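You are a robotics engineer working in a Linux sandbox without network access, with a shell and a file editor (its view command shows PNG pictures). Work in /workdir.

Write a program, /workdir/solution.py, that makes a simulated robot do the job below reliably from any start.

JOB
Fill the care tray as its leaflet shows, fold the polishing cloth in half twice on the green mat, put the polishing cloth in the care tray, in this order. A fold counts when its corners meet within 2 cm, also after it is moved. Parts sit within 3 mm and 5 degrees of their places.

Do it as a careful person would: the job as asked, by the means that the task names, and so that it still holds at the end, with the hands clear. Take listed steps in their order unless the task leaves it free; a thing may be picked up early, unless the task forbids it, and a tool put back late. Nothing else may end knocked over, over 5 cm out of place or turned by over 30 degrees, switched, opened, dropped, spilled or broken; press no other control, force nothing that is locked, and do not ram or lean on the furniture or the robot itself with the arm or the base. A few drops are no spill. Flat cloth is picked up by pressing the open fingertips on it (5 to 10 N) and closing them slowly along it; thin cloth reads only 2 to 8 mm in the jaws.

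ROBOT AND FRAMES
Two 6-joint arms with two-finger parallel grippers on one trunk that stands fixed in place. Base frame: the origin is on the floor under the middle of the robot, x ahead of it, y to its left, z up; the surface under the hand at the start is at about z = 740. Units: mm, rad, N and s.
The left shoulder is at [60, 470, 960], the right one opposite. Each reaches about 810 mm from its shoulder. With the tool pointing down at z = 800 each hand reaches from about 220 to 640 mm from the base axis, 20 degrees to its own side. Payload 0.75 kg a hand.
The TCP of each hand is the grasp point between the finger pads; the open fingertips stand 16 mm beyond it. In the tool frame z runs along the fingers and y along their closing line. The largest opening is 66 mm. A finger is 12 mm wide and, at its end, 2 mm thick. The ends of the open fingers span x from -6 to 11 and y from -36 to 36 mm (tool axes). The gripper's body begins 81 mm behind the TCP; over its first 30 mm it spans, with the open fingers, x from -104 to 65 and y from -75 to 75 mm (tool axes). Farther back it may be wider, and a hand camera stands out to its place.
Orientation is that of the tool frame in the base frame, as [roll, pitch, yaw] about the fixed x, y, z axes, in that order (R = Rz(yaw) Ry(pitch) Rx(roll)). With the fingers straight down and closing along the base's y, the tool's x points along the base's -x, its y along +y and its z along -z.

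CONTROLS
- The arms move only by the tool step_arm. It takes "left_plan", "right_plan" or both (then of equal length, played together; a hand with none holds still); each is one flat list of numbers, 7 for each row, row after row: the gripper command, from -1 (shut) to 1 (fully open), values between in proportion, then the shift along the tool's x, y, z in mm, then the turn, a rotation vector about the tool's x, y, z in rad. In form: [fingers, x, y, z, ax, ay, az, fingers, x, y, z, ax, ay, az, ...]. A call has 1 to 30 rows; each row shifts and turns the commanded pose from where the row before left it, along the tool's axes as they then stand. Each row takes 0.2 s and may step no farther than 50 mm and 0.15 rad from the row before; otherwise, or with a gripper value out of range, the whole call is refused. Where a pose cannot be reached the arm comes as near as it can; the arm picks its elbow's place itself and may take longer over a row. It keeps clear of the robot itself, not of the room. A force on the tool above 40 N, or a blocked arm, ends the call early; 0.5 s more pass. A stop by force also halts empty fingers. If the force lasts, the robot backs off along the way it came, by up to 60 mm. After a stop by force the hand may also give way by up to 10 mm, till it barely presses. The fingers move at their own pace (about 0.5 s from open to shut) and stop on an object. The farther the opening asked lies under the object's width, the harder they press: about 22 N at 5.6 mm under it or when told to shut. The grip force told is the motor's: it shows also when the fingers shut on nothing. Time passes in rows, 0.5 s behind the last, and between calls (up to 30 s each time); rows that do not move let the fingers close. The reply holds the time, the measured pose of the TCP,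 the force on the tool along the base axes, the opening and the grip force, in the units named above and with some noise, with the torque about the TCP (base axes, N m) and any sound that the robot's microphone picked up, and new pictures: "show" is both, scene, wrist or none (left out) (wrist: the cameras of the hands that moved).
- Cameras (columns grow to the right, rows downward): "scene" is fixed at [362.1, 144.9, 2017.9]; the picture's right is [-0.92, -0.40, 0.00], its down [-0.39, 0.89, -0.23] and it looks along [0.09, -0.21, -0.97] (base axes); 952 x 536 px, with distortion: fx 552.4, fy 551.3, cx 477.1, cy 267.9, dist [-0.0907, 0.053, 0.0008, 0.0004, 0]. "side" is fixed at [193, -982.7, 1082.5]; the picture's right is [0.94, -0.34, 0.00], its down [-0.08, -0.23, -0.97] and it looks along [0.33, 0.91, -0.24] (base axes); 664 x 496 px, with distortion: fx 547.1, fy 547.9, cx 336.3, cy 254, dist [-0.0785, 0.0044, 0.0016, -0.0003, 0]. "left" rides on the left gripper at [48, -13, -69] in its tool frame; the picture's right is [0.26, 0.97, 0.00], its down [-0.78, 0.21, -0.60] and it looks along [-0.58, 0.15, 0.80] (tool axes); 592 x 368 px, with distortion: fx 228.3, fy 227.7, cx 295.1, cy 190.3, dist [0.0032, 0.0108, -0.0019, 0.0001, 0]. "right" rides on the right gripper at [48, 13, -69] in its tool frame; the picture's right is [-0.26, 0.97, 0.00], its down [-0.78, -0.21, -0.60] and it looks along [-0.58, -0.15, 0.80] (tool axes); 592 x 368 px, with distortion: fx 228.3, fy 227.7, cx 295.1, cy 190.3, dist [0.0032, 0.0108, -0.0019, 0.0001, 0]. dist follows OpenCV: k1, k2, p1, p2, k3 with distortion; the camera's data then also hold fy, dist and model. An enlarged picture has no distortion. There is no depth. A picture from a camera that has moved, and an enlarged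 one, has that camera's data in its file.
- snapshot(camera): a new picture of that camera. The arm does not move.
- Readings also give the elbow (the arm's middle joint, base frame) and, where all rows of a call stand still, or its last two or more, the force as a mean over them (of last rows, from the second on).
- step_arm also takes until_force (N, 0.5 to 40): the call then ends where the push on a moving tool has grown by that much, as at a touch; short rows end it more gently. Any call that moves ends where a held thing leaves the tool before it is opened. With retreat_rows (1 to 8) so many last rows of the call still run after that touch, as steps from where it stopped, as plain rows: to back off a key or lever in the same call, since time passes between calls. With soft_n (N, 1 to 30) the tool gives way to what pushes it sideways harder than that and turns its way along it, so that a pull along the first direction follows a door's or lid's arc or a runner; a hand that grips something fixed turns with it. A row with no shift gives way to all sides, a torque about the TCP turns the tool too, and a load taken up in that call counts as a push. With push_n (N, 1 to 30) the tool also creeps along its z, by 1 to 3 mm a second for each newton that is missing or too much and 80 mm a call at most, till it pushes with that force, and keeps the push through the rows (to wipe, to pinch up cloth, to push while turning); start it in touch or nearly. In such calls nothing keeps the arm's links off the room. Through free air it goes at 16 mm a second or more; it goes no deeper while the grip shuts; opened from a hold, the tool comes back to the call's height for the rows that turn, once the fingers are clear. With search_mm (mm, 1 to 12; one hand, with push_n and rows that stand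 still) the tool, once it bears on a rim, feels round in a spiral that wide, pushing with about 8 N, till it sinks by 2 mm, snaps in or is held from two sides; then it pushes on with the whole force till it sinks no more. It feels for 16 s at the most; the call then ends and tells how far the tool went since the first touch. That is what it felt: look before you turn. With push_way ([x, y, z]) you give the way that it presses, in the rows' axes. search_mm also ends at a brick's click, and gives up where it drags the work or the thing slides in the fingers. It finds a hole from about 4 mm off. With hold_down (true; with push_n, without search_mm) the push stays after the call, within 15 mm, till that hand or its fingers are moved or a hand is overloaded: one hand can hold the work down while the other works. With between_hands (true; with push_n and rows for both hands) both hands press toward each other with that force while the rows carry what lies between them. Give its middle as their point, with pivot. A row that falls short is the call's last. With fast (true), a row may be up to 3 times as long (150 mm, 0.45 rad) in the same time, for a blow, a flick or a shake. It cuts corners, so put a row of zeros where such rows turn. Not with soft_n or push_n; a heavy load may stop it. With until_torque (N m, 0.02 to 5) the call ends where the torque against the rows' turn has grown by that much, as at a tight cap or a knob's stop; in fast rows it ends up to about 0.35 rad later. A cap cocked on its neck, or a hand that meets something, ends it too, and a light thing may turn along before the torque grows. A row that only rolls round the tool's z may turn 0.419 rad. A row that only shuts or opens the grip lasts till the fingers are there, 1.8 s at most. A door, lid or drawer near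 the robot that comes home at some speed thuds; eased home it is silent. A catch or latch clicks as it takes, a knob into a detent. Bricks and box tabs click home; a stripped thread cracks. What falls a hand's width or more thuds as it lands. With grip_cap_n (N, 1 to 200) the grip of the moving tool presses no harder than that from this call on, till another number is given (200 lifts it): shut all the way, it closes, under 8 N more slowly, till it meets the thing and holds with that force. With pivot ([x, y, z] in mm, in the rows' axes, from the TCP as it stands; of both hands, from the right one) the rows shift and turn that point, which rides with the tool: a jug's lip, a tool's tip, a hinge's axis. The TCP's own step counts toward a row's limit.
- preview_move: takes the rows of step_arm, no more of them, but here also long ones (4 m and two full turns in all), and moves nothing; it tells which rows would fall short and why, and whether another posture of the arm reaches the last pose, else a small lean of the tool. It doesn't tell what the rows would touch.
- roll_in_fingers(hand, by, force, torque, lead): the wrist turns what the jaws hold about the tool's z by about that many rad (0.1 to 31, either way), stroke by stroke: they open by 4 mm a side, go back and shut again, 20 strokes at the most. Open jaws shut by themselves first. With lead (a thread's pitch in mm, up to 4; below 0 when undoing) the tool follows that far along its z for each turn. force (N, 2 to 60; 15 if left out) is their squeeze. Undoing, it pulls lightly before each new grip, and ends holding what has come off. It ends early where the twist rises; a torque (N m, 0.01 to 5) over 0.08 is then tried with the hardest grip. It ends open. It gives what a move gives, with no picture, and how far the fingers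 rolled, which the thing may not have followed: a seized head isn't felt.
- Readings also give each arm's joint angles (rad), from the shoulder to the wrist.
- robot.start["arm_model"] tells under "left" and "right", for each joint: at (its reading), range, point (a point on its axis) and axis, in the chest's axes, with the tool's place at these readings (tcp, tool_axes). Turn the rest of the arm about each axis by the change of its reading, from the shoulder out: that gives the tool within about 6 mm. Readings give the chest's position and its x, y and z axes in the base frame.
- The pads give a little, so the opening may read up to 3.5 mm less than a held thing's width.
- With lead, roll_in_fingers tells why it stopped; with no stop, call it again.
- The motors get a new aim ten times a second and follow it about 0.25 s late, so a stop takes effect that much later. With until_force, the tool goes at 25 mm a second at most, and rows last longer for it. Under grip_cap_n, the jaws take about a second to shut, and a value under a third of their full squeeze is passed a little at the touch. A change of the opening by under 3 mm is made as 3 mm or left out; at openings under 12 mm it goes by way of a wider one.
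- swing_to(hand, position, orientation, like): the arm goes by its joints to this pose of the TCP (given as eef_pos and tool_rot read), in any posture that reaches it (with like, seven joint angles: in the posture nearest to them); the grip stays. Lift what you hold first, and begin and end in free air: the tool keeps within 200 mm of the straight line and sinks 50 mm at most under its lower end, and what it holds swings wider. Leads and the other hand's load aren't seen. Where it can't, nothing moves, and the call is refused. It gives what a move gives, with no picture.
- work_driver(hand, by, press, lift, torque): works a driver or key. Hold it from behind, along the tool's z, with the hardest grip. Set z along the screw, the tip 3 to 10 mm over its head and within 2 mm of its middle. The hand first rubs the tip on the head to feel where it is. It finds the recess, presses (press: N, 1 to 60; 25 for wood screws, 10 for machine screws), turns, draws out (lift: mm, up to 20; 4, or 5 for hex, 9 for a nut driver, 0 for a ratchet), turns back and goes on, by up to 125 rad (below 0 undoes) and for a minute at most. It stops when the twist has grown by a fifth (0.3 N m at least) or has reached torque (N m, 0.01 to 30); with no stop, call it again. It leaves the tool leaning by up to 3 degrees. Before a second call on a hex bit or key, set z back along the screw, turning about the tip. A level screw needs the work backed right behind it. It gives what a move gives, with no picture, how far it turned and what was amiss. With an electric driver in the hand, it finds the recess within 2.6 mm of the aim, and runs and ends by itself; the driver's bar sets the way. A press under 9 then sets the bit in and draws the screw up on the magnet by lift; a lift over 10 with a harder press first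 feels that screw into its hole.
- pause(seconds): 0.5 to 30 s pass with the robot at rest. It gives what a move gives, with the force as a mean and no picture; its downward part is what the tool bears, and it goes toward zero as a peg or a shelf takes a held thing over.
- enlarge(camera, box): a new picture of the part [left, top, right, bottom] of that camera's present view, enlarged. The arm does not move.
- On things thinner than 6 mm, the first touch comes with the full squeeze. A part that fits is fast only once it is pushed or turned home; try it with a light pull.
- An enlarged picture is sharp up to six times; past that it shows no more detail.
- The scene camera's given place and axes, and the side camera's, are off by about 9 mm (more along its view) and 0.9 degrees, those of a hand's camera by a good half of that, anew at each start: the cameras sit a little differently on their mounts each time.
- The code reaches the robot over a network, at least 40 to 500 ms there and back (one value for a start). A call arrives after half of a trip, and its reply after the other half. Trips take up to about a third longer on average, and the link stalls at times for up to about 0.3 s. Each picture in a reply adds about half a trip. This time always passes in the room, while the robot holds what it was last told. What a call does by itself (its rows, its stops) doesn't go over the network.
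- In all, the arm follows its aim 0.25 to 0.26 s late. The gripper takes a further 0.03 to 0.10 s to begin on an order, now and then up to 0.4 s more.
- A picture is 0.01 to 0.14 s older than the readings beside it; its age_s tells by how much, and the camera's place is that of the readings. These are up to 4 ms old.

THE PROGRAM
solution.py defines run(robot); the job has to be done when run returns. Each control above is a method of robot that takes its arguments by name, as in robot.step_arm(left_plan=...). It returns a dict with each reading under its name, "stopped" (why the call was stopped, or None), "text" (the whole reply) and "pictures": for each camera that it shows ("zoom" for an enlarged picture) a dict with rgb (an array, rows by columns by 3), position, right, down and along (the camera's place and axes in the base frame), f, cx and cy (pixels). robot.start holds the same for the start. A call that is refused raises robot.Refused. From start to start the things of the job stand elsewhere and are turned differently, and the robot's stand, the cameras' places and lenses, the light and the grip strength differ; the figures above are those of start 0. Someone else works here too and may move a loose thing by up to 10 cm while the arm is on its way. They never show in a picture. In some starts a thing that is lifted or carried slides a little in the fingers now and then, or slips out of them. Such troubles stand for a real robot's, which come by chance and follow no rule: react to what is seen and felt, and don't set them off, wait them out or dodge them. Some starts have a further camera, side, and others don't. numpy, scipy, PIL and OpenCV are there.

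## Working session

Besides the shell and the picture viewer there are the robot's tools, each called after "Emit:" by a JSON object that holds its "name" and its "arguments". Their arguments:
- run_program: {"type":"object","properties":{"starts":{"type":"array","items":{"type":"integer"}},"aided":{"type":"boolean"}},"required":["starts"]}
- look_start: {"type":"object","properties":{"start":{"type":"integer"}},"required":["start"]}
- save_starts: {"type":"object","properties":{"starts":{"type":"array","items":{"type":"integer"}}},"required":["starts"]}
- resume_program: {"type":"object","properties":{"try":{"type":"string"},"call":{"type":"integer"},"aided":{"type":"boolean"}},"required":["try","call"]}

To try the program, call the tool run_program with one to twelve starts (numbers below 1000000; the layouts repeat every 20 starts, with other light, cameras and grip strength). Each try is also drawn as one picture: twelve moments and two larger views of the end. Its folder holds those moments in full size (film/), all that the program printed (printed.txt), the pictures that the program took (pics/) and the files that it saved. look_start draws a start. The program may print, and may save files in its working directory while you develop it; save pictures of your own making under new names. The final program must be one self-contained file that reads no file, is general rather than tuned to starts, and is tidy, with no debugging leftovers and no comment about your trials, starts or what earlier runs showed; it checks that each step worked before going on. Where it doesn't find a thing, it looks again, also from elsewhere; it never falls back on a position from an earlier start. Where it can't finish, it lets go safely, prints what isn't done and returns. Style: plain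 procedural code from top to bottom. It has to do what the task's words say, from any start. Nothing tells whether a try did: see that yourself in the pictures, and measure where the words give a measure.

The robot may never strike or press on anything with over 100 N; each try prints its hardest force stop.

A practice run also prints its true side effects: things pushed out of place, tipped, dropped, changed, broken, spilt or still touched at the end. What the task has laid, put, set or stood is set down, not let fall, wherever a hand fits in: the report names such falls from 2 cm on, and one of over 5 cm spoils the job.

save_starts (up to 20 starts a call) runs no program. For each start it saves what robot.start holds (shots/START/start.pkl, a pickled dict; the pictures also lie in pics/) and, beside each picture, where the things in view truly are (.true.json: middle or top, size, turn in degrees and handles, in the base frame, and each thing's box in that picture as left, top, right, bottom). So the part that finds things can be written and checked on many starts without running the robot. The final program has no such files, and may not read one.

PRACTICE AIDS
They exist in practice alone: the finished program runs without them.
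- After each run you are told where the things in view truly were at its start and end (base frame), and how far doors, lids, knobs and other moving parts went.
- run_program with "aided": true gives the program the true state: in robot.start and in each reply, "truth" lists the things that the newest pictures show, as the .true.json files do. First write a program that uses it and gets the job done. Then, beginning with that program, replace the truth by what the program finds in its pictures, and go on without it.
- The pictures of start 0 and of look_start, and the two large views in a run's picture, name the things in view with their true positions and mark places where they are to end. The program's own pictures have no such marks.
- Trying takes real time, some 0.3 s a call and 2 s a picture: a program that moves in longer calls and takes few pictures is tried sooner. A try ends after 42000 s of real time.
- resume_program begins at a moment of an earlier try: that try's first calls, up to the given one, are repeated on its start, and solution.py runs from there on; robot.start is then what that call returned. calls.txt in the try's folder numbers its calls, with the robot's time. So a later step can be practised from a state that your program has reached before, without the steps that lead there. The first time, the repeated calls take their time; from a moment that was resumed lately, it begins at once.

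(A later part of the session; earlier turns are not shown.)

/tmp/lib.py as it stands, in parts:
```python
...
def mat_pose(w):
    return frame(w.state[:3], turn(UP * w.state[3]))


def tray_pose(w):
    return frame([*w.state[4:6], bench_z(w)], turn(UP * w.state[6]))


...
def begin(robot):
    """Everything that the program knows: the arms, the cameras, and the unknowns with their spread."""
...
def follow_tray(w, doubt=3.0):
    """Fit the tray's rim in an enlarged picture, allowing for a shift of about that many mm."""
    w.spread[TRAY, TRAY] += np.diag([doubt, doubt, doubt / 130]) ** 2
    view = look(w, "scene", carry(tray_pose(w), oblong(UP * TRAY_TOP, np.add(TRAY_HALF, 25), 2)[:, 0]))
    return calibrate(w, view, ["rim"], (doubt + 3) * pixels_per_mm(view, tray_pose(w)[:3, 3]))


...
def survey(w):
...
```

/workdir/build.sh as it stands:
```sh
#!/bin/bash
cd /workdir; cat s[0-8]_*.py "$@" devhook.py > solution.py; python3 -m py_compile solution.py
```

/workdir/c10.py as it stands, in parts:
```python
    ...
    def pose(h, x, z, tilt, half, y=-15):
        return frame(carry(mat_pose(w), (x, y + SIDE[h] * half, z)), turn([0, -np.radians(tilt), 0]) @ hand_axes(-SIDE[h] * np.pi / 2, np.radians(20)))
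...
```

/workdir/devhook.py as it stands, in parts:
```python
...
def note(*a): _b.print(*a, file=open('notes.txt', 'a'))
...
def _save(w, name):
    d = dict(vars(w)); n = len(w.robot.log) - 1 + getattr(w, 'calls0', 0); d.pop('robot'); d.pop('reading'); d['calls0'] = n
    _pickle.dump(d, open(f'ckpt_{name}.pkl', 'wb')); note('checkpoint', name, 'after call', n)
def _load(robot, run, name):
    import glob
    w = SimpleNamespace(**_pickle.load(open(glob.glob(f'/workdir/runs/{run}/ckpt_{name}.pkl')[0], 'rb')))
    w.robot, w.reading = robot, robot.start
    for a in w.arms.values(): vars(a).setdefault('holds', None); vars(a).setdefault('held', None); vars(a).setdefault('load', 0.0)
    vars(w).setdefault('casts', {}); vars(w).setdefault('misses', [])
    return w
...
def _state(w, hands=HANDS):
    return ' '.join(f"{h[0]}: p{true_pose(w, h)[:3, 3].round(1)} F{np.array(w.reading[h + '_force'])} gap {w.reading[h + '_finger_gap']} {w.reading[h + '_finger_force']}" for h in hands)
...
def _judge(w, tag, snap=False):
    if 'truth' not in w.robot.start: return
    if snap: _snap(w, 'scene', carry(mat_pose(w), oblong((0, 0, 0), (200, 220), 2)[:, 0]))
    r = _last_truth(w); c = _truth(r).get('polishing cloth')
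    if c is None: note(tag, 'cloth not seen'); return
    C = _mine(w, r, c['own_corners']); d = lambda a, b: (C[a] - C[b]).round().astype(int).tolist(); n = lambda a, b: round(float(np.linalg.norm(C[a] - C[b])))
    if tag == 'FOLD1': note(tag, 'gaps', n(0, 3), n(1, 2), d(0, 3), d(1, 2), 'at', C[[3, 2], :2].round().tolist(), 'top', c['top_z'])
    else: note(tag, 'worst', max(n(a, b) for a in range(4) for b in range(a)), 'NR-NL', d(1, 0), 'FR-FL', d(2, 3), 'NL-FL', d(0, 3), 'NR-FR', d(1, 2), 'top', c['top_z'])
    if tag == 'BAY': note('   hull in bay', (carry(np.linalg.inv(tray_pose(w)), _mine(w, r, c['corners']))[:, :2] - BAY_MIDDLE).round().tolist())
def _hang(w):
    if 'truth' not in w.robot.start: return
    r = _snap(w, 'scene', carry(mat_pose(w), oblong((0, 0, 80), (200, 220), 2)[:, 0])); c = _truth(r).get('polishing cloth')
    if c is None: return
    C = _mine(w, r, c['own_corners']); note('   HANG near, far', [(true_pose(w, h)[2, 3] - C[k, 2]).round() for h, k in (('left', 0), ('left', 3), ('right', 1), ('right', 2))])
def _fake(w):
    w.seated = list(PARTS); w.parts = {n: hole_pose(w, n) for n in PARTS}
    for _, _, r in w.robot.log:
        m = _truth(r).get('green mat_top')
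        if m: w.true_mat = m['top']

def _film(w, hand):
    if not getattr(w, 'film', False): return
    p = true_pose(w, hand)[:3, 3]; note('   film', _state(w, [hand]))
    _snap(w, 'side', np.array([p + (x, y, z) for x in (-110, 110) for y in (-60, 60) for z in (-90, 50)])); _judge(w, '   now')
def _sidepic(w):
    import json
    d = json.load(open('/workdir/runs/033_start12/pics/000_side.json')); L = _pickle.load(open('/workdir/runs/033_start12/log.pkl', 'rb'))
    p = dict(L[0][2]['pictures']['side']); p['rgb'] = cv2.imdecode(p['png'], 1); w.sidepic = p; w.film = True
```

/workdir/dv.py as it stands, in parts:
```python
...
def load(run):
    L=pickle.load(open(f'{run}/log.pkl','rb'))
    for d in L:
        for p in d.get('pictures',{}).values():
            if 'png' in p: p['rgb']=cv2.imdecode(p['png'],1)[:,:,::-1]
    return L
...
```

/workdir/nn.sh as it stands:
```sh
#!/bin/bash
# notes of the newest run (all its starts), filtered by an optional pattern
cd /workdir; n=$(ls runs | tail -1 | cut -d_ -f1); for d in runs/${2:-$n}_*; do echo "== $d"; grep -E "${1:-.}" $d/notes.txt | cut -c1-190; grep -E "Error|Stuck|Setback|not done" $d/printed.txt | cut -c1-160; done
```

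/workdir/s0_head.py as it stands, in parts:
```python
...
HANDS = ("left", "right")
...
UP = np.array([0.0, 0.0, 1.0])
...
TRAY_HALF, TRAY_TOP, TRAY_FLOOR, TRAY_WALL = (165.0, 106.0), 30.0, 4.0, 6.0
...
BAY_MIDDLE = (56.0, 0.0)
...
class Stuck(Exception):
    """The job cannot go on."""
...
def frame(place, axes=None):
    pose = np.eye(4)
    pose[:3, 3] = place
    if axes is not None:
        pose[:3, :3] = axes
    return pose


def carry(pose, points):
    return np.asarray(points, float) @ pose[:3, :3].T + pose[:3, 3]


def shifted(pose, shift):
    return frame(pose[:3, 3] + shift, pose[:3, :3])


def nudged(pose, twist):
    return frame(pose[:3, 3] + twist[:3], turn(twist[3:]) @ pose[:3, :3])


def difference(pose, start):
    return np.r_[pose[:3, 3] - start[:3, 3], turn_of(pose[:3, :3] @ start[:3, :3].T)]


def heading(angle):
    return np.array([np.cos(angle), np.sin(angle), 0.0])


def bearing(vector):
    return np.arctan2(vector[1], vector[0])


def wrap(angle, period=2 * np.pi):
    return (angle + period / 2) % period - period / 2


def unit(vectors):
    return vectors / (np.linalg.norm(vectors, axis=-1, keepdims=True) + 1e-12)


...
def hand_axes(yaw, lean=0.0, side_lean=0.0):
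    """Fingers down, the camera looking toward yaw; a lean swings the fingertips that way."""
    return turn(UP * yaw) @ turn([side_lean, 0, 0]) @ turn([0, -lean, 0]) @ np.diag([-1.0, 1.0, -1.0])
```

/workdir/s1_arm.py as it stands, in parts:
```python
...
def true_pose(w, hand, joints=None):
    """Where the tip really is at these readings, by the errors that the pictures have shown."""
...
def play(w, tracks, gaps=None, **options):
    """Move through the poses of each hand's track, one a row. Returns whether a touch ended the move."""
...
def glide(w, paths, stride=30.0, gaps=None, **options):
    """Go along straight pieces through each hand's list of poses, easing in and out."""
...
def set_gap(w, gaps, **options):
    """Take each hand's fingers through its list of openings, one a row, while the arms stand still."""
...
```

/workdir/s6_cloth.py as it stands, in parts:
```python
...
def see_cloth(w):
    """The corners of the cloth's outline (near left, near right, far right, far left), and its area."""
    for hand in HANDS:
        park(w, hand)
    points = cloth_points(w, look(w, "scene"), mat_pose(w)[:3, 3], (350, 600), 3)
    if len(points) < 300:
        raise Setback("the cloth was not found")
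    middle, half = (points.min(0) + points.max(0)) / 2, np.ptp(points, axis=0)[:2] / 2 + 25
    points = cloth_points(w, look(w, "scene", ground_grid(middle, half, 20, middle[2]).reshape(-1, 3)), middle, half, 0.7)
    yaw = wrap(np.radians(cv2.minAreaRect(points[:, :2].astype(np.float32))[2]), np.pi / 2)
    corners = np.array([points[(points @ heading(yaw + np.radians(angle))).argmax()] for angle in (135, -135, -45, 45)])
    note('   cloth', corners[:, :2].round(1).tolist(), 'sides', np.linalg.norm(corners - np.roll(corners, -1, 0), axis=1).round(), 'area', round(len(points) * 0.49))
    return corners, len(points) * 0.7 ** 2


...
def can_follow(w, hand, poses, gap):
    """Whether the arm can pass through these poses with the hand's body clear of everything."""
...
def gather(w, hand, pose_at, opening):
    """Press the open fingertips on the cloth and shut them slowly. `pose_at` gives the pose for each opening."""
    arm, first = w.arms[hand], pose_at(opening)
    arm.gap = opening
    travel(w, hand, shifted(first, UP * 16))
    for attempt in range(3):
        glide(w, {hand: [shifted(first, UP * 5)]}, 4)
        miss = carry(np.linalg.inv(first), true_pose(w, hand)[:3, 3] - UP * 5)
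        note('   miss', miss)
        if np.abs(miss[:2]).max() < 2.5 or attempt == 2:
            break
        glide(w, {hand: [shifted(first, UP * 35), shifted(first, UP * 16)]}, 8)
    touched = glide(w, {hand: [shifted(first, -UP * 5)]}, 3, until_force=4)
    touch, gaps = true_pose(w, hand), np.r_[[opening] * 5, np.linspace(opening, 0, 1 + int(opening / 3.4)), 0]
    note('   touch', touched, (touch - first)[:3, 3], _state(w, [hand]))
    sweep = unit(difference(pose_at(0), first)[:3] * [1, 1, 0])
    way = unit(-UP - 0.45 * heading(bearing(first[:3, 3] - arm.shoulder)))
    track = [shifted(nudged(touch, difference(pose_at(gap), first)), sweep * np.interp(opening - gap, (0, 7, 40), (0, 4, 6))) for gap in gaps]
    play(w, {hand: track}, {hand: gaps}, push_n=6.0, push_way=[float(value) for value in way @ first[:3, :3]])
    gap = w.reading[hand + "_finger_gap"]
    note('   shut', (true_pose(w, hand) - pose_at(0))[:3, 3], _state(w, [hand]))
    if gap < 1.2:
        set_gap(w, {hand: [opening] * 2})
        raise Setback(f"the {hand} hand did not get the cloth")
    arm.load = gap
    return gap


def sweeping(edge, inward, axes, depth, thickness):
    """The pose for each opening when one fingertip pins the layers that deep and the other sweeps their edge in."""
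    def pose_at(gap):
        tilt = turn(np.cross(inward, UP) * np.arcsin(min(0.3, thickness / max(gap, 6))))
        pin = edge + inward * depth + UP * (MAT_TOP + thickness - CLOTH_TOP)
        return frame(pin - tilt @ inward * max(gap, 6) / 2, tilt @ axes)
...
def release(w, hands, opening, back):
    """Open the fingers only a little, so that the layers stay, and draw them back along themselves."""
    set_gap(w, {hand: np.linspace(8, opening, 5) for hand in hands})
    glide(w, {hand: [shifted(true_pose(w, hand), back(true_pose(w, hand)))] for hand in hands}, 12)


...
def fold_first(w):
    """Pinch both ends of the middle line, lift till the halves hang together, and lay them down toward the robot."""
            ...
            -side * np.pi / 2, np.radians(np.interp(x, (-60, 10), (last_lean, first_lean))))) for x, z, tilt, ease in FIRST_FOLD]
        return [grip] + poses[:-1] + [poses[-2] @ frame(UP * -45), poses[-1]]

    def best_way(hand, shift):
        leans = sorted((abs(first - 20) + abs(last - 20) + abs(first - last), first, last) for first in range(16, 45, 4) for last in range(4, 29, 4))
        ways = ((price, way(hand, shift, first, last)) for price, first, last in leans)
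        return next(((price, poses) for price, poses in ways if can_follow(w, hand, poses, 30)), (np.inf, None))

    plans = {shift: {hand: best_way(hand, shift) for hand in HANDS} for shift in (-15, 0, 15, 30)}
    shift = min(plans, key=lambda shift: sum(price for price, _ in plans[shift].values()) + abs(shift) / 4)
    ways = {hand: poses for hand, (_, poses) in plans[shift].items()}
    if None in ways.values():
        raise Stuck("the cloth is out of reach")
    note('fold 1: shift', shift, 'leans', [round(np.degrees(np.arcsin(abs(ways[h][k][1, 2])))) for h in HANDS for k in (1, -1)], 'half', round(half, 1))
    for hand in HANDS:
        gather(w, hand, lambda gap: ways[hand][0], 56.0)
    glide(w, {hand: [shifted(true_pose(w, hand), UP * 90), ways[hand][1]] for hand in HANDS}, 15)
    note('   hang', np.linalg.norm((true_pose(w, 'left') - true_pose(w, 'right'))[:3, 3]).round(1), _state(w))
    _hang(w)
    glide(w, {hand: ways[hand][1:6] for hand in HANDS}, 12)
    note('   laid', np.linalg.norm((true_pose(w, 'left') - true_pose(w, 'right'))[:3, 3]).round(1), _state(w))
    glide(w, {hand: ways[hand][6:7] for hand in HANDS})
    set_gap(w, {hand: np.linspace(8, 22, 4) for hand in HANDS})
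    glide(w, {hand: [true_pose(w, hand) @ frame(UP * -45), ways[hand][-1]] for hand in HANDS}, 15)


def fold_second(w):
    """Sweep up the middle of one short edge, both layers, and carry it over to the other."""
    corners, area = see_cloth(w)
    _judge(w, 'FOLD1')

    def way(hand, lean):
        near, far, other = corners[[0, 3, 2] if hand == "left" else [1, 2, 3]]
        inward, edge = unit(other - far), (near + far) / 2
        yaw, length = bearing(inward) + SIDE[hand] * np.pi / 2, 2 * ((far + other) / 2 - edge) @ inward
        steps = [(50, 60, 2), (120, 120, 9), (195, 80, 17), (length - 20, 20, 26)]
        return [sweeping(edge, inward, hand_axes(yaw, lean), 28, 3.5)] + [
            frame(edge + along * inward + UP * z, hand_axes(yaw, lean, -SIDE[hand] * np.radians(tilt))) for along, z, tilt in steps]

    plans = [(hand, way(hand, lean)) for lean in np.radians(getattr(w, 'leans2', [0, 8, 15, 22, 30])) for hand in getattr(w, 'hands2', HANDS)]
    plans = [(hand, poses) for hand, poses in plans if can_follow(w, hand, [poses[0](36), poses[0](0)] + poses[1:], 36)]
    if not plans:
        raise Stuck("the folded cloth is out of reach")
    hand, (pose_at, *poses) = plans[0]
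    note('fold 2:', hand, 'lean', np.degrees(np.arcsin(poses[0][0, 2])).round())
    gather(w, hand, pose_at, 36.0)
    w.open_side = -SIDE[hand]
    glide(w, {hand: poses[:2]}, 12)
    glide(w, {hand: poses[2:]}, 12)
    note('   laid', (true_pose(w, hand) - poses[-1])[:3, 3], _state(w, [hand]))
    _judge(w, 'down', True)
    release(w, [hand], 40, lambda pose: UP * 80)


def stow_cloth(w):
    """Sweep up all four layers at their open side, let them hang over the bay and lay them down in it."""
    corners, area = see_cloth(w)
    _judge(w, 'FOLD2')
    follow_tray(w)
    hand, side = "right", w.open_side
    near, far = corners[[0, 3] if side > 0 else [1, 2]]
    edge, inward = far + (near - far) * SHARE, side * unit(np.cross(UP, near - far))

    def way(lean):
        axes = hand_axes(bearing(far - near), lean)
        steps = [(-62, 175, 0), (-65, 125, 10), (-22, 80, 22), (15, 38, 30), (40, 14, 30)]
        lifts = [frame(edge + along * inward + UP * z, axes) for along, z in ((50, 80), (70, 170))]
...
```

```bash
cd /workdir && for r in 037 038 039 040; do ./nn.sh . $r; done; cat cx.py | head -80; cat c10.py
```

```text
== runs/037_start12
   cloth [[327.1, 101.8], [343.2, -173.3], [628.8, -143.9], [615.5, 112.3]] sides [276. 287. 257. 289.] area 77647
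fold 1: shift 0 leans [16, 16, 16, 16] half 126.9
   miss [-1.19  1.17 -1.1 ]
   touch True [ 2.25 -3.35  3.11] l: p[474.8  81.7 746.5] F[ 1.3 -0.1  1. ] gap 56.2 0.4
   shut [ 5.36 -8.08  3.05] l: p[477.9  77.  746.4] F[-2.7  2.8  8.3] gap 2.2 9.7
   miss [-0.59 -3.88 -2.13]
   miss [-1.35 -2.14 -0.75]
   touch True [ 1.8  -0.35  3.26] r: p[ 486.6 -137.   746.6] F[-3.8 -2.1  0.2] gap 56.2 0.1
   shut [4.73 4.66 2.71] r: p[ 489.6 -132.   746.1] F[-0.1 -0.9  8.8] gap 2.9 23.0
   hang 233.8 l: p[480.3  93.2 902. ] F[ 0.5 -4.7 -3.4] gap 2.2 9.2 r: p[ 479.5 -140.2  888.5] F[ 0.3  4.  -1.8] gap 2.9 23.0
   HANG near, far [np.float64(133.0), np.float64(133.0), np.float64(118.0), np.float64(118.0)]
   laid 239.6 l: p[330.5 101.8 756.7] F[ 0.1 -9.2  1.3] gap 2.2 9.2 r: p[ 326.2 -137.8  755.4] F[1.2 9.8 0.1] gap 2.9 22.3
checkpoint fold1 after call 68
   cloth [[306.1, 106.0], [318.0, -174.7], [443.3, -174.0], [449.6, 115.8]] sides [281. 125. 290. 144.] area 39660
FOLD1 gaps 5 3 [-2, -5, -1] [2, -1, -2] at [[451.0, 116.0], [443.0, -172.0]] top 765.0
fold 2: right lean 0.0
   miss [-1.08 -1.61 -0.36]
   touch True [ 1.74 -1.4   1.77] r: p[ 382.7 -165.7  745.3] F[-1.5 -1.2  2.1] gap 35.6 0.1
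   shut [ 7.91 -6.18  2.99] r: p[ 389.2 -155.4  747.3] F[ 0.4 -3.1  9.6] gap 4.0 23.3
   laid [1.17 0.92 1.14] r: p[387.9 102.8 764.5] F[-1.9 -4.2  0.6] gap 2.5 23.0
down worst 21 NR-NL [-7, 5, 14] FR-FL [-9, 7, 15] NL-FL [-2, -3, -2] NR-FR [0, -5, -3] top 779.0
checkpoint fold2 after call 81
   cloth [[317.8, 119.5], [305.9, -20.5], [448.0, -21.9], [442.4, 125.1]] sides [141. 142. 147. 125.] area 21204
FOLD2 worst 17 NR-NL [-5, 7, 5] FR-FL [-9, 12, 1] NL-FL [-2, -3, -2] NR-FR [2, -8, 2] top 774.0
carry: lean 0.0
   miss [ 1.48 -1.06  1.98]
   touch True [ 1.59 -1.4   2.75] r: p[326.8  46.9 748.5] F[-0.6 -0.5  1.6] gap 42.8 0.2
   shut [-4.98  5.12 -2.97] r: p[337.9  52.  745.9] F[-5.  -6.7  7.8] gap 8.3 21.6
    raise Setback(f"the {name or 'cloth'} slipped out of the {hand} hand")
<run_path>.Setback: the cloth slipped out of the right hand
== runs/038_start12
   cloth [[317.8, 119.5], [305.9, -20.5], [448.0, -21.9], [442.4, 125.1]] sides [141. 142. 147. 125.] area 21206
FOLD2 worst 17 NR-NL [-5, 7, 5] FR-FL [-9, 12, 1] NL-FL [-2, -3, -2] NR-FR [2, -8, 2] top 774.0
carry: lean 0.0
   miss [ 0.43 -1.1   2.77]
   touch True [2.18 0.37 6.6 ] r: p[334.3  48.1 752.3] F[-2.5 -6.2  1.5] gap 55.8 0.1
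   shut [-0.58  3.71 -2.93] r: p[356.3  49.4 745.9] F[-2.2  0.2 10.8] gap 4.3 23.1
   film r: p[356.3  49.4 745.9] F[-2.2  0.2 10.8] gap 4.3 23.1
   film r: p[360.5 -15.3 910.6] F[ 4.   7.4 -0.2] gap 4.0 23.0
   over r: p[ 535.7 -388.8  918. ] F[-3.7 -1.  -0.6] gap 4.0 22.1
   film r: p[ 536.6 -289.4  758.8] F[-5.4 -2.7  1.1] gap 4.0 22.7
   cloth [[479.4, -251.6], [459.1, -389.5], [611.0, -375.5], [604.0, -262.1]] sides [139. 153. 114. 125.] area 18915
BAY worst 24 NR-NL [17, 10, 3] FR-FL [5, -5, 5] NL-FL [-15, -17, 0] NR-FR [-3, -2, -2] top 780.0
   hull in bay [[-69.0, -59.0], [79.0, -50.0], [74.0, 68.0], [-50.0, 80.0]]
== runs/039_start12
   cloth [[317.8, 119.5], [305.9, -20.5], [448.0, -21.9], [442.4, 125.1]] sides [141. 142. 147. 125.] area 21205
FOLD2 worst 17 NR-NL [-5, 7, 5] FR-FL [-9, 12, 1] NL-FL [-2, -3, -2] NR-FR [2, -8, 2] top 774.0
carry: lean 0.0
   miss [-1.74 -1.66  2.81]
   touch True [2.13 0.98 7.56] r: p[334.   48.8 751.3] F[-2.8 -6.5  1.5] gap 55.8 0.1
   shut [-0.06  0.83  1.02] r: p[356.8  46.5 745.9] F[-2.2 -0.6  8.1] gap 8.6 20.8
   film r: p[356.8  46.5 745.9] F[-2.2 -0.6  8.1] gap 8.6 20.8
   now worst 20 NR-NL [-16, 12, 4] FR-FL [-8, 12, 0] NL-FL [-2, -3, -2] NR-FR [-10, -3, 2] top 786.0
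   film r: p[357.4 -12.  909.8] F[ 3.8  6.7 -0.1] gap 5.8 14.9
   now worst 38 NR-NL [23, 7, 30] FR-FL [13, 11, 13] NL-FL [-5, -3, -3] NR-FR [5, -7, 14] top 948.0
   over r: p[ 538.2 -387.1  920.7] F[-0.4 -0.7  0.6] gap 5.0 23.8
   film r: p[ 534.2 -291.6  757.5] F[-5.7 -2.1  0.8] gap 4.7 23.6
   now worst 35 NR-NL [20, 28, 3] FR-FL [17, 13, -1] NL-FL [-3, 0, -2] NR-FR [0, 15, 2] top 795.0
   cloth [[471.6, -256.4], [470.9, -401.3], [608.1, -392.9], [614.4, -269.7]] sides [145. 137. 123. 143.] area 19873
BAY worst 35 NR-NL [21, 28, 2] FR-FL [16, 13, -2] NL-FL [-4, 0, -2] NR-FR [1, 15, 2] top 780.0
   hull in bay [[-60.0, -70.0], [82.0, -66.0], [77.0, 66.0], [-59.0, 74.0]]
== runs/040_start12
   cloth [[306.1, 106.0], [318.0, -174.7], [444.0, -172.6], [449.6, 115.8]] sides [281. 126. 288. 144.] area 39660
FOLD1 gaps 5 3 [-2, -5, -1] [2, -1, -2] at [[451.0, 116.0], [443.0, -172.0]] top 765.0
fold 2: left lean 8.0
   miss [1.25 1.8  1.02]
   touch True [ 0.73 -1.98  1.51] l: p[378.4  98.8 745. ] F[1.1 0.5 1.6] gap 36.0 0.4
   shut [ 4.57 -4.39 -0.07] l: p[382.   81.4 744.3] F[-1.7  4.4 12.8] gap 4.7 3.4
   laid [-2.15 -0.27 -1.15] l: p[ 370.8 -145.2  762.2] F[-4.2  6.1  2. ] gap 4.3 2.2
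down worst 69 NR-NL [26, -64, -5] FR-FL [15, -60, -14] NL-FL [-10, 3, -11] NR-FR [1, -1, -2] top 786.0
checkpoint fold2 after call 81
   cloth [[306.6, -46.8], [312.2, -188.9], [440.3, -198.7], [446.6, -42.6]] sides [142. 128. 156. 140.] area 20827
FOLD2 worst 25 NR-NL [8, 9, -6] FR-FL [3, 25, -3] NL-FL [-4, 15, 1] NR-FR [1, -1, -2] top 769.0
    raise Stuck("the folded cloth is out of reach")
<run_path>.Stuck: the folded cloth is out of reach

def pinch(w, hand, spot, axes, opening, force=6):
    go_high(w, hand, frame(spot + UP * 25, axes), 130)
    set_gap(w, {hand: opening})
    glide(w, {hand: [frame(spot + UP * 8, axes)]}, 10)
    print(bool(glide(w, {hand: [frame(spot - UP * 10, axes)]}, 3, until_force=3)), _state(w, [hand]))
    gaps = np.r_[[opening] * 5, np.arange(opening - 3.5, 0, -3.5), 0, 0, 0]
    print(set_gap(w, {hand: gaps}, push_n=force, push_way=[float(v) for v in -axes[2]]), _state(w, [hand]))

def sweep(w, hand, edge, inward, depth, thick, yaw, lean=0.0, outside=8.0, force=6):
    """pin at depth inside the edge, sweep the outer finger in"""
    G = depth + outside
    base = hand_axes(yaw, lean); axis = np.cross(inward, UP)
    def pose(g, lift=0.0):
        tilt = np.arcsin(min(0.3, thick / max(g, 1)))
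        R = turn(axis * tilt)
        pin = np.r_[(edge + inward * depth)[:2], bench_z(w) + MAT_TOP + thick + lift]
        return frame(pin - R @ inward * g / 2, R @ base)
    go_high(w, hand, pose(G, 30), 130); set_gap(w, {hand: G})
    glide(w, {hand: [pose(G, 12)]}, 10)
    print(bool(glide(w, {hand: [pose(G, -10)]}, 3, until_force=3)), _state(w, [hand]))
    dz = true_pose(w, hand)[2, 3] - pose(G)[2, 3]
    gaps = np.r_[[G] * 4, np.arange(G - 3.5, 0, -3.5), 0, 0, 0]
    print(play(w, {hand: [pose(max(g, 6), dz) for g in gaps]}, {hand: gaps}, push_n=force, push_way=[float(v) for v in -base[2]]), _state(w, [hand]))
    return base

def carry_test(w, edge, inward, depth=34, thick=8, yaw=np.pi / 2, lean=0.0):
    hand = 'right'
    axes = sweep(w, hand, edge, inward, depth, thick, yaw, lean)
    _snap(w, hand); _corners(w, 'pinched')
    here = true_pose(w, hand)
    glide(w, {hand: [frame(here[:3, 3] + inward * 30 + UP * 80, axes), frame(here[:3, 3] + inward * 70 + UP * 170, axes)]}, 12); print(_state(w, [hand])); _side(w)
    _corners(w, 'hang'); _save(w, 'hang2')

def run(robot):
    w = _load(robot, '019_start12', 'hang')
    print(np.linalg.norm(true_pose(w, 'left')[:3, 3] - true_pose(w, 'right')[:3, 3]), _state(w))
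    def pose(h, x, z, tilt, half, y=-15):
        return frame(carry(mat_pose(w), (x, y + SIDE[h] * half, z)), turn([0, -np.radians(tilt), 0]) @ hand_axes(-SIDE[h] * np.pi / 2, np.radians(20)))
    for half in (119, 123, 127):
        glide(w, {h: [pose(h, 20, 160, 0, half)] for h in HANDS}, 3)
        print(half, np.linalg.norm(true_pose(w, 'left')[:3, 3] - true_pose(w, 'right')[:3, 3]).round(1), _state(w))
    glide(w, {h: [pose(h, 0, 125, 10, half), pose(h, -60, 75, 30, half), pose(h, -110, 30, 40, half), pose(h, -145, 12, 40, half)] for h in HANDS}, 12)
    _side(w)
    glide(w, {h: [pose(h, -145, 12, 40, half - 4)] for h in HANDS}, 12)
    set_gap(w, {h: np.linspace(8, 22, 4) for h in HANDS}); _side(w)
    glide(w, {h: [true_pose(w, h) @ frame([0, 0, -45]), pose(h, -160, 150, 0, half + 30)] for h in HANDS}, 15)
    glide(w, {h: [park_pose(w, h)] for h in HANDS})
    _side(w); C = _corners(w, 'fold1'); _save(w, 'fold1')
    hand = 'right'
    near = w.hull[np.argsort(w.hull[:, 0])[:2]]; near = near[near[:, 1].argmin()]
    edge = (near + (C[1] + C[2]) / 2) / 2; inward = heading(np.radians(90))
    axes = sweep(w, hand, edge, inward, 28, 3.5, np.radians(0))
    here = true_pose(w, hand); travel = (C[0, 1] + C[3, 1]) / 2 - 17 - here[1, 3]
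    for y, z in ((20, 60), (90, 120), (165, 80), (travel, 18)):
        glide(w, {hand: [frame(here[:3, 3] + inward * y + UP * z, hand_axes(np.radians(0), 0, np.radians(y / 10)))]}, 12)
    _corners(w, 'down')
    set_gap(w, {hand: np.linspace(8, 40, 6)})
    glide(w, {hand: [shifted(true_pose(w, hand), UP * 80)]}, 12)
    park(w, hand); _side(w)
    _corners(w, 'end'); _save(w, 'fold2')
    H = w.hull[np.argsort(w.hull[:, 0])[:2]]
    carry_test(w, H.mean(0), heading(0))
```

```bash
cd /workdir && python3 - <<'E'
import json,glob
f=sorted(glob.glob('shots/12/pics/*scene.true.json'))[0]
for t in json.load(open(f)) if isinstance(json.load(open(f)),list) else json.load(open(f)).get('things',[]):
    if 'cloth' in t['name'] or 'tray' in t['name'] or 'mat' in t['name']: print(t)
E
cat runs/040_start12/printed.txt | head -30; ls runs/040_start12 runs/040_start12/pics; nproc; free -g
```

```text
{'name': 'polishing cloth', 'centre': [475.0, -19.0, 744.0], 'corners': [[323.0, 108.0, 743.0], [340.0, -169.0, 743.0], [626.0, -137.0, 743.0], [611.0, 118.0, 743.0]], 'top_z': 767.0, 'own_corners': [[323.0, 108.0, 743.0], [340.0, -169.0, 743.0], [626.0, -137.0, 743.0], [611.0, 118.0, 743.0]], 'lies_open': 0.94, 'box': [375, 196, 541, 357]}
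{'name': 'green mat', 'top': [470.0, -15.0, 742.0], 'size': [360.0, 350.0], 'yaw': -90.0}
{'name': 'care tray', 'top': [526.0, -320.0, 744.0], 'size': [200.0, 206.0], 'yaw': -90.0}
{'name': 'care tray', 'centre': [470.0, -320.0, 755.0], 'size': [212.0, 330.0, 30.0], 'yaw': -90.0, 'tilt': 0, 'foot_top_z': [740.0, 770.0], 'box': [491, 132, 635, 291]}
Traceback (most recent call last):
  File "solution.py", line 1637, in run
    try: _run(lg)
         ~~~~^^^^
  File "solution.py", line 1610, in run
    stow_cloth(w)
    ~~~~~~~~~~^^^
  File "solution.py", line 1593, in stow_cloth
    raise Stuck("the folded cloth is out of reach")
<run_path>.Stuck: the folded cloth is out of reach
cpu 1.0
runs/040_start12:
calls.txt
ckpt_fold2.pkl
film
film.png
log.pkl
notes.txt
pics
printed.txt
solution.py

runs/040_start12/pics:
092_scene.json
092_scene.png
093_zoom.json
093_zoom.png
102_zoom.json
102_zoom.png
107_scene.json
107_scene.png
108_zoom.json
108_zoom.png
109_zoom.json
109_zoom.png
2
               total        used        free      shared  buff/cache   available
Mem:               3           0           3           0           0           3
Swap:              0           0           0
```

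```bash
cd /workdir && python3 - <<'E'
import pickle,glob,numpy as np
for d in sorted(glob.glob('runs/0[1-4]*_start12')):
    try: L=pickle.load(open(d+'/log.pkl','rb'))
    except Exception as e: continue
    for i,(n,kw,r) in enumerate(L):
        if n=='step_arm' and 'push_n' in kw and 'search_mm' not in kw:
            for h in ('left','right'):
                if h+'_plan' in kw:
                    g=(np.array(kw[h+'_plan'])[::7]+1)*33
                    nxt=[(x[2].get(h+'_finger_gap'),x[2].get(h+'_finger_force')) for x in L[i+1:i+4] if x[0]=='step_arm'][:2]
                    if int(d[5:8])>=19: print(d[5:8],h[0],len(g),g[-6:].round(1),r[h+'_finger_gap'],r[h+'_finger_force'],nxt, 'dt',round(r['time_s']-[x[2]['time_s'] for x in L[:i] if 'time_s' in x[2]][-1],1))
L=pickle.load(open('runs/040_start12/log.pkl','rb'))
print([r['text'] for n,kw,r in L if 'push_n' in kw][0][:1500])
E
```

```text
019 l 23 [10.5  7.   3.5  0.   0.   0. ] 2.9 22.8 [(2.9, 23.2), (2.9, 22.9)] dt 8.1
019 r 23 [10.5  7.   3.5  0.   0.   0. ] 6.1 1.6 [(2.9, 23.2)] dt 7.2
020 r 17 [8.  4.5 1.  0.  0.  0. ] 4.3 22.9 [] dt 4.5
021 r 17 [8.  4.5 1.  0.  0.  0. ] 4.0 22.6 [(2.5, 22.8), (2.5, 23.4)] dt 4.5
021 r 17 [10.   6.5  3.   0.   0.   0. ] 8.6 21.5 [] dt 4.1
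022 r 17 [8.  4.5 1.  0.  0.  0. ] 5.0 14.3 [(2.5, 22.9), (2.5, 23.0)] dt 4.7
022 r 18 [10.5  7.   3.5  0.   0.   0. ] 8.6 22.1 [(7.6, 19.1)] dt 4.4
034 l 23 [10.5  7.   3.5  0.   0.   0. ] 2.2 11.6 [(2.2, 10.8), (2.2, 11.6)] dt 10.6
034 r 23 [10.5  7.   3.5  0.   0.   0. ] 3.2 18.3 [(3.2, 17.9), (3.2, 17.8)] dt 5.7
034 r 18 [8.  4.5 1.  0.  0.  0. ] 2.5 22.8 [(2.5, 23.0), (2.5, 23.1)] dt 4.7
034 r 19 [10.5  7.   3.5  0.   0.   0. ] 3.6 23.2 [(2.5, 22.6), (2.5, 22.4)] dt 4.8
036 r 6 [36. 36. 36. 36. 36. 36.] 36.4 1.4 [(2.2, 9.0), (36.0, 0.1)] dt 2.4
036 r 16 [8.  4.5 1.  0.  0.  0. ] 2.2 9.0 [(36.0, 0.1), (36.4, 0.2)] dt 13.5
036 r 6 [36. 36. 36. 36. 36. 36.] 35.3 0.1 [(13.7, 1.3), (1.8, 23.2)] dt 2.4
036 r 16 [8.  4.5 1.  0.  0.  0. ] 13.7 1.3 [(1.8, 23.2), (35.6, 0.0)] dt 2.9
036 r 6 [36. 36. 36. 36. 36. 36.] 36.0 0.2 [(2.9, 4.3), (35.3, 0.0)] dt 2.0
036 r 16 [8.  4.5 1.  0.  0.  0. ] 2.9 4.3 [(35.3, 0.0), (36.0, 0.1)] dt 13.7
036 r 6 [36. 36. 36. 36. 36. 36.] 35.6 0.2 [(2.5, 10.5), (35.6, 0.1)] dt 1.9
036 r 16 [8.  4.5 1.  0.  0.  0. ] 2.5 10.5 [(35.6, 0.1), (36.4, 0.0)] dt 15.1
036 r 6 [36. 36. 36. 36. 36. 36.] 35.6 0.1 [(2.2, 22.5), (35.6, 0.0)] dt 1.9
036 r 16 [8.  4.5 1.  0.  0.  0. ] 2.2 22.5 [(35.6, 0.0), (36.0, 0.1)] dt 5.8
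036 r 6 [36. 36. 36. 36. 36. 36.] 35.6 0.1 [(3.2, 5.2), (36.0, 0.0)] dt 1.9
036 r 16 [8.  4.5 1.  0.  0.  0. ] 3.2 5.2 [(36.0, 0.0), (36.4, 0.1)] dt 14.1
037 l 23 [14.  10.5  7.   3.5  0.   0. ] 2.2 9.7 [(2.2, 8.9), (2.2, 9.4)] dt 10.6
037 r 23 [14.  10.5  7.   3.5  0.   0. ] 2.9 23.0 [(2.9, 23.0), (2.9, 22.3)] dt 7.5
037 r 17 [14.4 10.8  7.2  3.6  0.   0. ] 4.0 23.3 [(2.5, 23.3), (2.5, 23.0)] dt 4.5
037 r 19 [14.  10.5  7.   3.5  0.   0. ] 8.3 21.6 [(7.9, 20.3), (2.5, 7.4)] dt 9.4
038 r 23 [14.  10.5  7.   3.5  0.   0. ] 4.3 23.1 [(4.0, 23.0)] dt 6.0
039 r 23 [14.  10.5  7.   3.5  0.   0. ] 8.6 20.8 [(5.8, 14.9)] dt 10.3
040 l 17 [14.4 10.8  7.2  3.6  0.   0. ] 4.7 3.4 [(4.3, 2.5), (4.3, 2.2)] dt 9.1
time_s: 185.6
left_eef_pos: [377.9, 96.5, 756.9]
left_tool_rot: [-2.864, 0.146, 3.082]
left_force: [-1.7, 4.4, 12.8]
left_wrist_torque: [0.09, 0.15, -0.09]
left_finger_gap: 4.7
left_finger_force: 3.4
left_joint angles: [0.826, 0.639, 0.0, 1.749, 0.225, 0.469, 0.559]
left_elbow: [214.0, 304.1, 1165.1]
right_eef_pos: [269.2, -569.5, 1007.0]
right_tool_rot: [3.04, 0.047, 3.04]
right_force: [-0.7, 0.0, -0.6]
right_wrist_torque: [-0.04, -0.03, -0.01]
right_finger_gap: 21.6
right_finger_force: 0.0
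right_joint angles: [-0.541, -0.407, 0.0, 2.157, 0.113, 1.395, -0.463]
right_elbow: [5.1, -437.0, 1259.1]
left joints allow a turn about the tool's z of: [3.491, -2.443]
chest position: [-0.1, 0.2, 960.1]
chest axes: [[1.0, 0.0, 0.0002], [0.0, 1.0, -0.0001], [-0.0002, 0.0001, 1.0]]
```

```bash
cd /workdir && python3 - <<'E'
s=open('s6_cloth.py').read()
a=s.index("    touch, gaps = true_pose(w, hand), np.r_[[opening] * 5")
b=s.index("    gap = w.reading[hand + \"_finger_gap\"]\n    note('   shut'")
s=s[:a]+'''    touch, gaps = true_pose(w, hand), np.r_[[opening] * 5, np.linspace(opening, 11, int((opening - 7) / 3.4)), 11]
    note('   touch', touched, (touch - first)[:3, 3])
    sweep = unit(difference(pose_at(0), first)[:3] * [1, 1, 0])
    way = unit(-UP - 0.45 * heading(bearing(first[:3, 3] - arm.shoulder)))
    track = [shifted(nudged(touch, difference(pose_at(gap), first)), sweep * np.interp(opening - gap, (0, 7, 40), (0, 4, 6))) for gap in gaps]
    play(w, {hand: track}, {hand: gaps}, push_n=getattr(w, 'press', 6.0), push_way=[float(value) for value in way @ first[:3, :3]], hold_down=True)
    set_gap(w, {hand: [0, 0]})
'''+s[b:]
s=s.replace("note('   shut', (true_pose(w, hand) - pose_at(0))[:3, 3], _state(w, [hand]))","note('   shut', (true_pose(w, hand) - pose_at(11))[:3, 3], gap, w.reading[hand + '_finger_force'])")
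s=s.replace("        note('   miss', miss)\n","")
s=s.replace("for shift in (-15, 0, 15, 30)}","for shift in (10, 20, 30)}").replace("+ abs(shift) / 4)","+ abs(shift - 18) / 2)")
s=s.replace("    note('   hang', np.linalg.norm((true_pose(w, 'left') - true_pose(w, 'right'))[:3, 3]).round(1), _state(w))\n","    note('   hang', np.linalg.norm((true_pose(w, 'left') - true_pose(w, 'right'))[:3, 3]).round(1), [w.reading[h + k] for h in HANDS for k in ('_finger_gap', '_finger_force')])\n")
s=s.replace("    note('   laid', np.linalg.norm((true_pose(w, 'left') - true_pose(w, 'right'))[:3, 3]).round(1), _state(w))\n","")
a=s.index("def fold_second(w):")
s=s[:a]+'''def fold_second(w):
    """Sweep up the middle of the left edge, both layers, and carry it over to the right one."""
    corners, area = see_cloth(w)
    _judge(w, 'FOLD1')
    inward, edge = unit(corners[2] - corners[3]), corners[[0, 3]].mean(0)
    yaw, length = bearing(inward) + np.pi / 2, 2 * (corners[[2, 3]].mean(0) - edge) @ inward

    def way(lean):
        steps = [(50, 60, 2), (120, 120, 9), (195, 80, 17), (length - 22, 20, 26)]
        return [sweeping(edge, inward, hand_axes(yaw, lean), 28, 3.5)] + [
            frame(edge + along * inward + UP * z, hand_axes(yaw, lean, -np.radians(tilt))) for along, z, tilt in steps]

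    plans = [(hand, way(lean)) for lean in np.radians([0, 8, 15, 22, 30, 38]) for hand in HANDS]
    plans = [(hand, poses) for hand, poses in plans if can_follow(w, hand, [poses[0](36), poses[0](0)] + poses[1:], 36)]
    if not plans:
        raise Stuck("the folded cloth is out of reach")
    hand, (pose_at, *poses) = plans[0]
    note('fold 2:', hand, 'lean', np.degrees(np.arcsin(poses[0][0, 2])).round())
    gather(w, hand, pose_at, 36.0)
    skid = (true_pose(w, hand) - pose_at(0))[:3, 3] @ heading(yaw) * heading(yaw)
    poses = [shifted(pose, skid) for pose in poses]
    glide(w, {hand: poses}, 12)
    note('   laid', (true_pose(w, hand) - poses[-1])[:3, 3], w.reading[hand + '_finger_gap'])
    release(w, [hand], 40, lambda pose: UP * 80)


def stow_cloth(w, mode, depth, thick, share, flip):
    """Sweep up all four layers at their open side, let them hang over the bay and lay them down in it."""
    corners, area = see_cloth(w)
    _judge(w, 'FOLD2')
    follow_tray(w)
    hand = "right"
    first, second = corners[{'side': [2, 1], 'far': [2, 3], 'near': [1, 0], 'loop': [3, 0]}[mode]]
    edge, inward = first + (second - first) * share, unit(np.cross(UP, second - first))
    inward *= np.sign(inward @ (corners.mean(0) - edge))
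    yaw = wrap(bearing(inward) - np.pi / 2 - 0.6, np.pi) + 0.6
    drag = np.sign(inward @ heading(yaw + np.pi / 2)) * (1 if flip else -1)
    aside = (edge - corners.mean(0)) @ heading(yaw)

    def way(lean):
        axes = hand_axes(yaw, lean)
        steps = [(-62, 175, 0), (-65, 125, 10), (-22, 80, 22), (15, 38, 30), (40, 14, 30)]
        lifts = [frame(edge + along * inward + UP * z, axes) for along, z in ((50, 80), (70, 170))]
        return [sweeping(edge, inward, axes, depth, thick)] + lifts + [
            tray_pose(w) @ frame((BAY_MIDDLE[0] + aside, drag * y, TRAY_FLOOR + z), hand_axes(0, lean, -drag * np.radians(tilt)))
            for y, z, tilt in steps]

    plans = [way(lean) for lean in np.radians([0, 8, 15, 22, 30, 38])]
    plans = [poses for poses in plans if can_follow(w, hand, [poses[0](depth + 8), poses[0](0)] + poses[1:], 26)]
    if not plans:
        raise Stuck("the folded cloth is out of reach")
    pose_at, *poses = plans[0]
    note('carry:', mode, depth, thick, share, flip, 'lean', np.degrees(np.arccos(-poses[0][2, 2])).round())
    gather(w, hand, pose_at, float(depth + 8)); _film(w, hand)
    glide(w, {hand: poses[:2]}, 12); _film(w, hand)
    glide(w, {hand: poses[2:3]}, 20)
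    note('   over', w.reading[hand + '_finger_gap'])
    glide(w, {hand: poses[3:]}, 10); _film(w, hand)
    release(w, [hand], 26, lambda pose: -50 * pose[:3, 2])
    see_cloth(w)
    _judge(w, 'BAY')


'''
s=s.replace("    note('   cloth', corners[:, :2].round(1).tolist(), 'sides', np.linalg.norm(corners - np.roll(corners, -1, 0), axis=1).round(), 'area', round(len(points) * 0.49))\n",
"    note('   cloth', carry(np.linalg.inv(mat_pose(w)), corners)[:, :2].round().astype(int).tolist(), 'area', round(len(points) * 0.49 / 100))\n")
open('s6_cloth.py','w').write(s)
d=open('devhook.py').read()
d=d.replace("""'at', C[[3, 2], :2].round().tolist(), 'top', c['top_z'])""","""'top', c['top_z'])""")
d=d.replace("[(true_pose(w, h)[2, 3] - C[k, 2]).round() for","[round(true_pose(w, h)[2, 3] - C[k, 2]) for")
d=d.replace("""    else: note(tag, 'worst', max(n(a, b) for a in range(4) for b in range(a)), 'NR-NL', d(1, 0), 'FR-FL', d(2, 3), 'NL-FL', d(0, 3), 'NR-FR', d(1, 2), 'top', c['top_z'])""",
"""    else: note(tag, 'worst', max(n(a, b) for a in range(4) for b in range(a)), 'from FR: NR', d(1, 2), 'NL', d(0, 2), 'FL', d(3, 2), 'top', c['top_z'])""")
d+='''
def _start_no():
    import os
    return int(os.getcwd().split('start')[-1].split('_')[0])
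'''
open('devhook.py','w').write(d)
E
cat > q1.py <<'E'
TRIALS = [('side', 34, 5.5, 0.3, True), ('side', 34, 5.5, 0.3, False), ('far', 34, 5.5, 0.3, True), ('far', 34, 5.5, 0.3, False)]
def run(robot):
    w = begin(robot)
    survey(w); _fake(w); _save(w, 'survey')
    fold_first(w); _save(w, 'fold1')
    fold_second(w); _save(w, 'fold2')
    stow_cloth(w, *TRIALS[_start_no() % len(TRIALS)])
E
cat > q2.py <<'E'
def run(robot):
    w = _load(robot, '033_start12', 'survey')
    fold_first(w); _save(w, 'fold1')
    fold_second(w); _save(w, 'fold2'); _sidepic(w)
    stow_cloth(w, 'side', 34, 5.5, 0.3, True)
E
./build.sh q2.py
```

```text
(no output)
```

Emit:
{"name": "resume_program", "arguments": {"try": "033_start12", "call": 50, "aided": true}}

```text
start 12: the program ran to its end; ended at 242 s after 52 calls; force stops 0; side effects: none; picture: runs/041_start12/film.png
truly, at the start (base frame, mm): polish tin middle [421.0, 244.0, 758.0], turned 155.0 degrees; oil bottle middle [331.0, 229.0, 784.0], turned -67.0 degrees; wax brush middle [479.0, 377.0, 781.0], turned -111.0 degrees; beech touch up pen middle [500.0, 220.0, 792.0], turned -90.0 degrees; white touch up pen middle [500.0, 300.0, 792.0], turned -90.0 degrees; beech filler stick middle [665.0, 277.0, 770.0], turned -81.0 degrees; white filler stick middle [698.0, 192.0, 770.0], turned -148.0 degrees; polishing cloth middle [475.0, -19.0, 744.0], its own corners [[323.0, 108.0, 743.0], [340.0, -169.0, 743.0], [626.0, -137.0, 743.0], [611.0, 118.0, 743.0]], 94% lying open; green mat top [470.0, -15.0, 742.0], turned -90.0 degrees; care tray top [526.0, -320.0, 744.0], turned -90.0 degrees; care tray middle [470.0, -320.0, 755.0], turned -90.0 degrees; small drawer box middle [570.0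, 580.0, 762.0], turned -90.0 degrees
truly, at the end (base frame, mm): polish tin middle [421.0, 244.0, 758.0], turned 155.0 degrees; oil bottle middle [331.0, 229.0, 784.0], turned -67.0 degrees; wax brush middle [479.0, 377.0, 781.0], turned -111.0 degrees; beech touch up pen middle [500.0, 220.0, 792.0], turned -90.0 degrees; white touch up pen middle [500.0, 300.0, 792.0], turned -90.0 degrees; beech filler stick middle [665.0, 277.0, 770.0], turned -81.0 degrees; white filler stick middle [698.0, 192.0, 770.0], turned -148.0 degrees; polishing cloth middle [535.0, -334.0, 756.0], its own corners [[583.0, -253.0, 745.0], [613.0, -306.0, 746.0], [593.0, -271.0, 747.0], [595.0, -258.0, 745.0]], 21% lying open; green mat top [470.0, -15.0, 742.0], turned -90.0 degrees; care tray top [526.0, -320.0, 744.0], turned -90.0 degrees; riser side middle [365.0, -630.0, 780.0], turned 90.0 degrees; riser divider middle [435.0, -630.0, 780.0], turned 90.0 degrees; riser side middle [505.0, -630.0, 780.0], turned 90.0 degrees; care tray middle [470.0, -320.0, 755.0], turned -90.0 degrees; small drawer box middle [570.0, 580.0, 762.0], turned -90.0 degrees
cpu 2.6
```

```bash
cd /workdir && ./nn.sh
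```

```text
== runs/041_start12
   cloth [[-149, 121], [-131, -154], [155, -122], [140, 134]] area 776
fold 1: shift 20 leans [16, 16, 16, 16] half 126.9
   touch True [ 2.02 -2.91  2.89]
   shut [-0.75 -3.76  3.11] 3.6 6.8
   touch True [2.25 0.67 2.81]
   shut [2.44 4.68 2.52] 2.2 23.2
   hang 238.5 [3.2, 6.0, 2.2, 22.6]
   HANG near, far [90, 119, 135, 132]
checkpoint fold1 after call 70
   cloth [[-166, 157], [-159, -126], [-17, -114], [-29, 169]] area 407
FOLD1 gaps 15 4 [-14, 4, 0] [3, 3, -1] top 762.0
fold 2: left lean 0.0
   touch True [-0.99 -1.13  1.58]
   shut [ 2.58 -3.21  0.12] 4.0 22.4
   laid [-5.69 -0.23 -9.23] 4.3
checkpoint fold2 after call 82
   cloth [[-166, 8], [-160, -126], [-21, -132], [-22, 13]] area 211
FOLD2 worst 28 from FR: NR [3, 4, -1] NL [-19, -3, 14] FL [-2, -13, 3] top 780.0
carry: side 34 5.5 0.3 True lean 0.0
   touch True [2.5  0.45 1.94]
   !! 40 stopped in row 16 (right hand): the held thing left the tool; the commanded pose is now the measured one
   shut [7.22 0.72 2.2 ] 6.5 13.3
   film r: p[ 420.2 -120.8  747.8] F[ 1.6 -0.2  4.9] gap 6.5 13.3
   now worst 22 from FR: NR [3, 3, -2] NL [-10, 0, 15] FL [1, -6, 9] top 782.0
   film r: p[413.5 -82.9 916.2] F[-1.1 -0.2 -2.1] gap 3.2 22.7
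   now worst 195 from FR: NR [27, -21, -171] NL [-7, 18, 17] FL [3, 3, 10] top 935.0
   over 3.2
   film r: p[ 561.1 -283.9  758.2] F[-4.4 -3.3  1.3] gap 3.2 22.8
   now worst 56 from FR: NR [25, -20, -30] NL [-5, 21, -7] FL [6, 2, -4] top 785.0
   cloth [[42, -279], [-4, -391], [129, -383], [124, -244]] area 158
BAY worst 61 from FR: NR [20, -35, -1] NL [-10, 18, -2] FL [2, 13, -2] top 784.0
   hull in bay [[-62.0, -76.0], [69.0, -73.0], [71.0, 62.0], [23.0, 70.0]]
```

```bash
cd /workdir && python3 - <<'E'
import pickle,numpy as np
L=pickle.load(open('runs/041_start12/log.pkl','rb'))
t=None
for i,(n,kw,r) in enumerate(L):
    if n=='step_arm':
        h='left' if 'left_plan' in kw else 'right'
        g=(np.array(kw[h+'_plan'])[::7]+1)*33
        if 'push_n' in kw or 'push_n' in L[i-1][1]: print(i,h,len(g),g[-3:].round(1),r[h+'_finger_gap'],r[h+'_finger_force'],round(r['time_s']-t,1),r['stopped'])
    t=r.get('time_s',t)
E
cat > q3.py <<'E'
def run(robot):
    w = _load(robot, '033_start12', 'survey')
    def go(series, **o):
        t = w.reading['time_s']
        set_gap(w, {h: series for h in HANDS}, **o)
        return f"{np.round(series, 1).tolist() if len(series) < 5 else len(series)} -> " + ' '.join(f"{w.reading[h + '_finger_gap']}/{w.reading[h + '_finger_force']}" for h in HANDS) + f" ({w.reading['time_s'] - t:.1f}s)"
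    for first in (20, 14, 11, 8, 5, 2.5):
        go([30, 30]); note(go([first] * 2), '|', go([0, 0]), '|', go([0, 0]))
    for n in (12, 17, 25):
        go([30, 30]); note(go(np.r_[np.linspace(30, 0, n), 0]), '|', go([0, 0]), '|', go([3.2, 0, 0]))
    go([30, 30]); note(go([11, 11]), go([0, 0], grip_cap_n=15), go([0, 0], grip_cap_n=6), go([0, 0], grip_cap_n=200))
E
./build.sh q3.py
```

```text
6 left 20 [14.5 11.  11. ] 11.5 3.6 5.1 None
7 left 2 [0. 0.] 3.6 6.8 5.9 None
13 right 20 [14.5 11.  11. ] 10.8 3.0 6.1 None
14 right 2 [0. 0.] 2.2 23.2 1.4 None
28 left 14 [14.6 11.  11. ] 11.5 0.1 4.0 None
29 left 2 [0. 0.] 4.0 22.4 1.7 None
40 right 16 [14.4 11.  11. ] 13.7 0.1 4.0 stopped in row 16 (right hand): the held thing left the tool; the commanded pose is now the measured one
41 right 2 [0. 0.] 6.5 13.3 1.1 None
```

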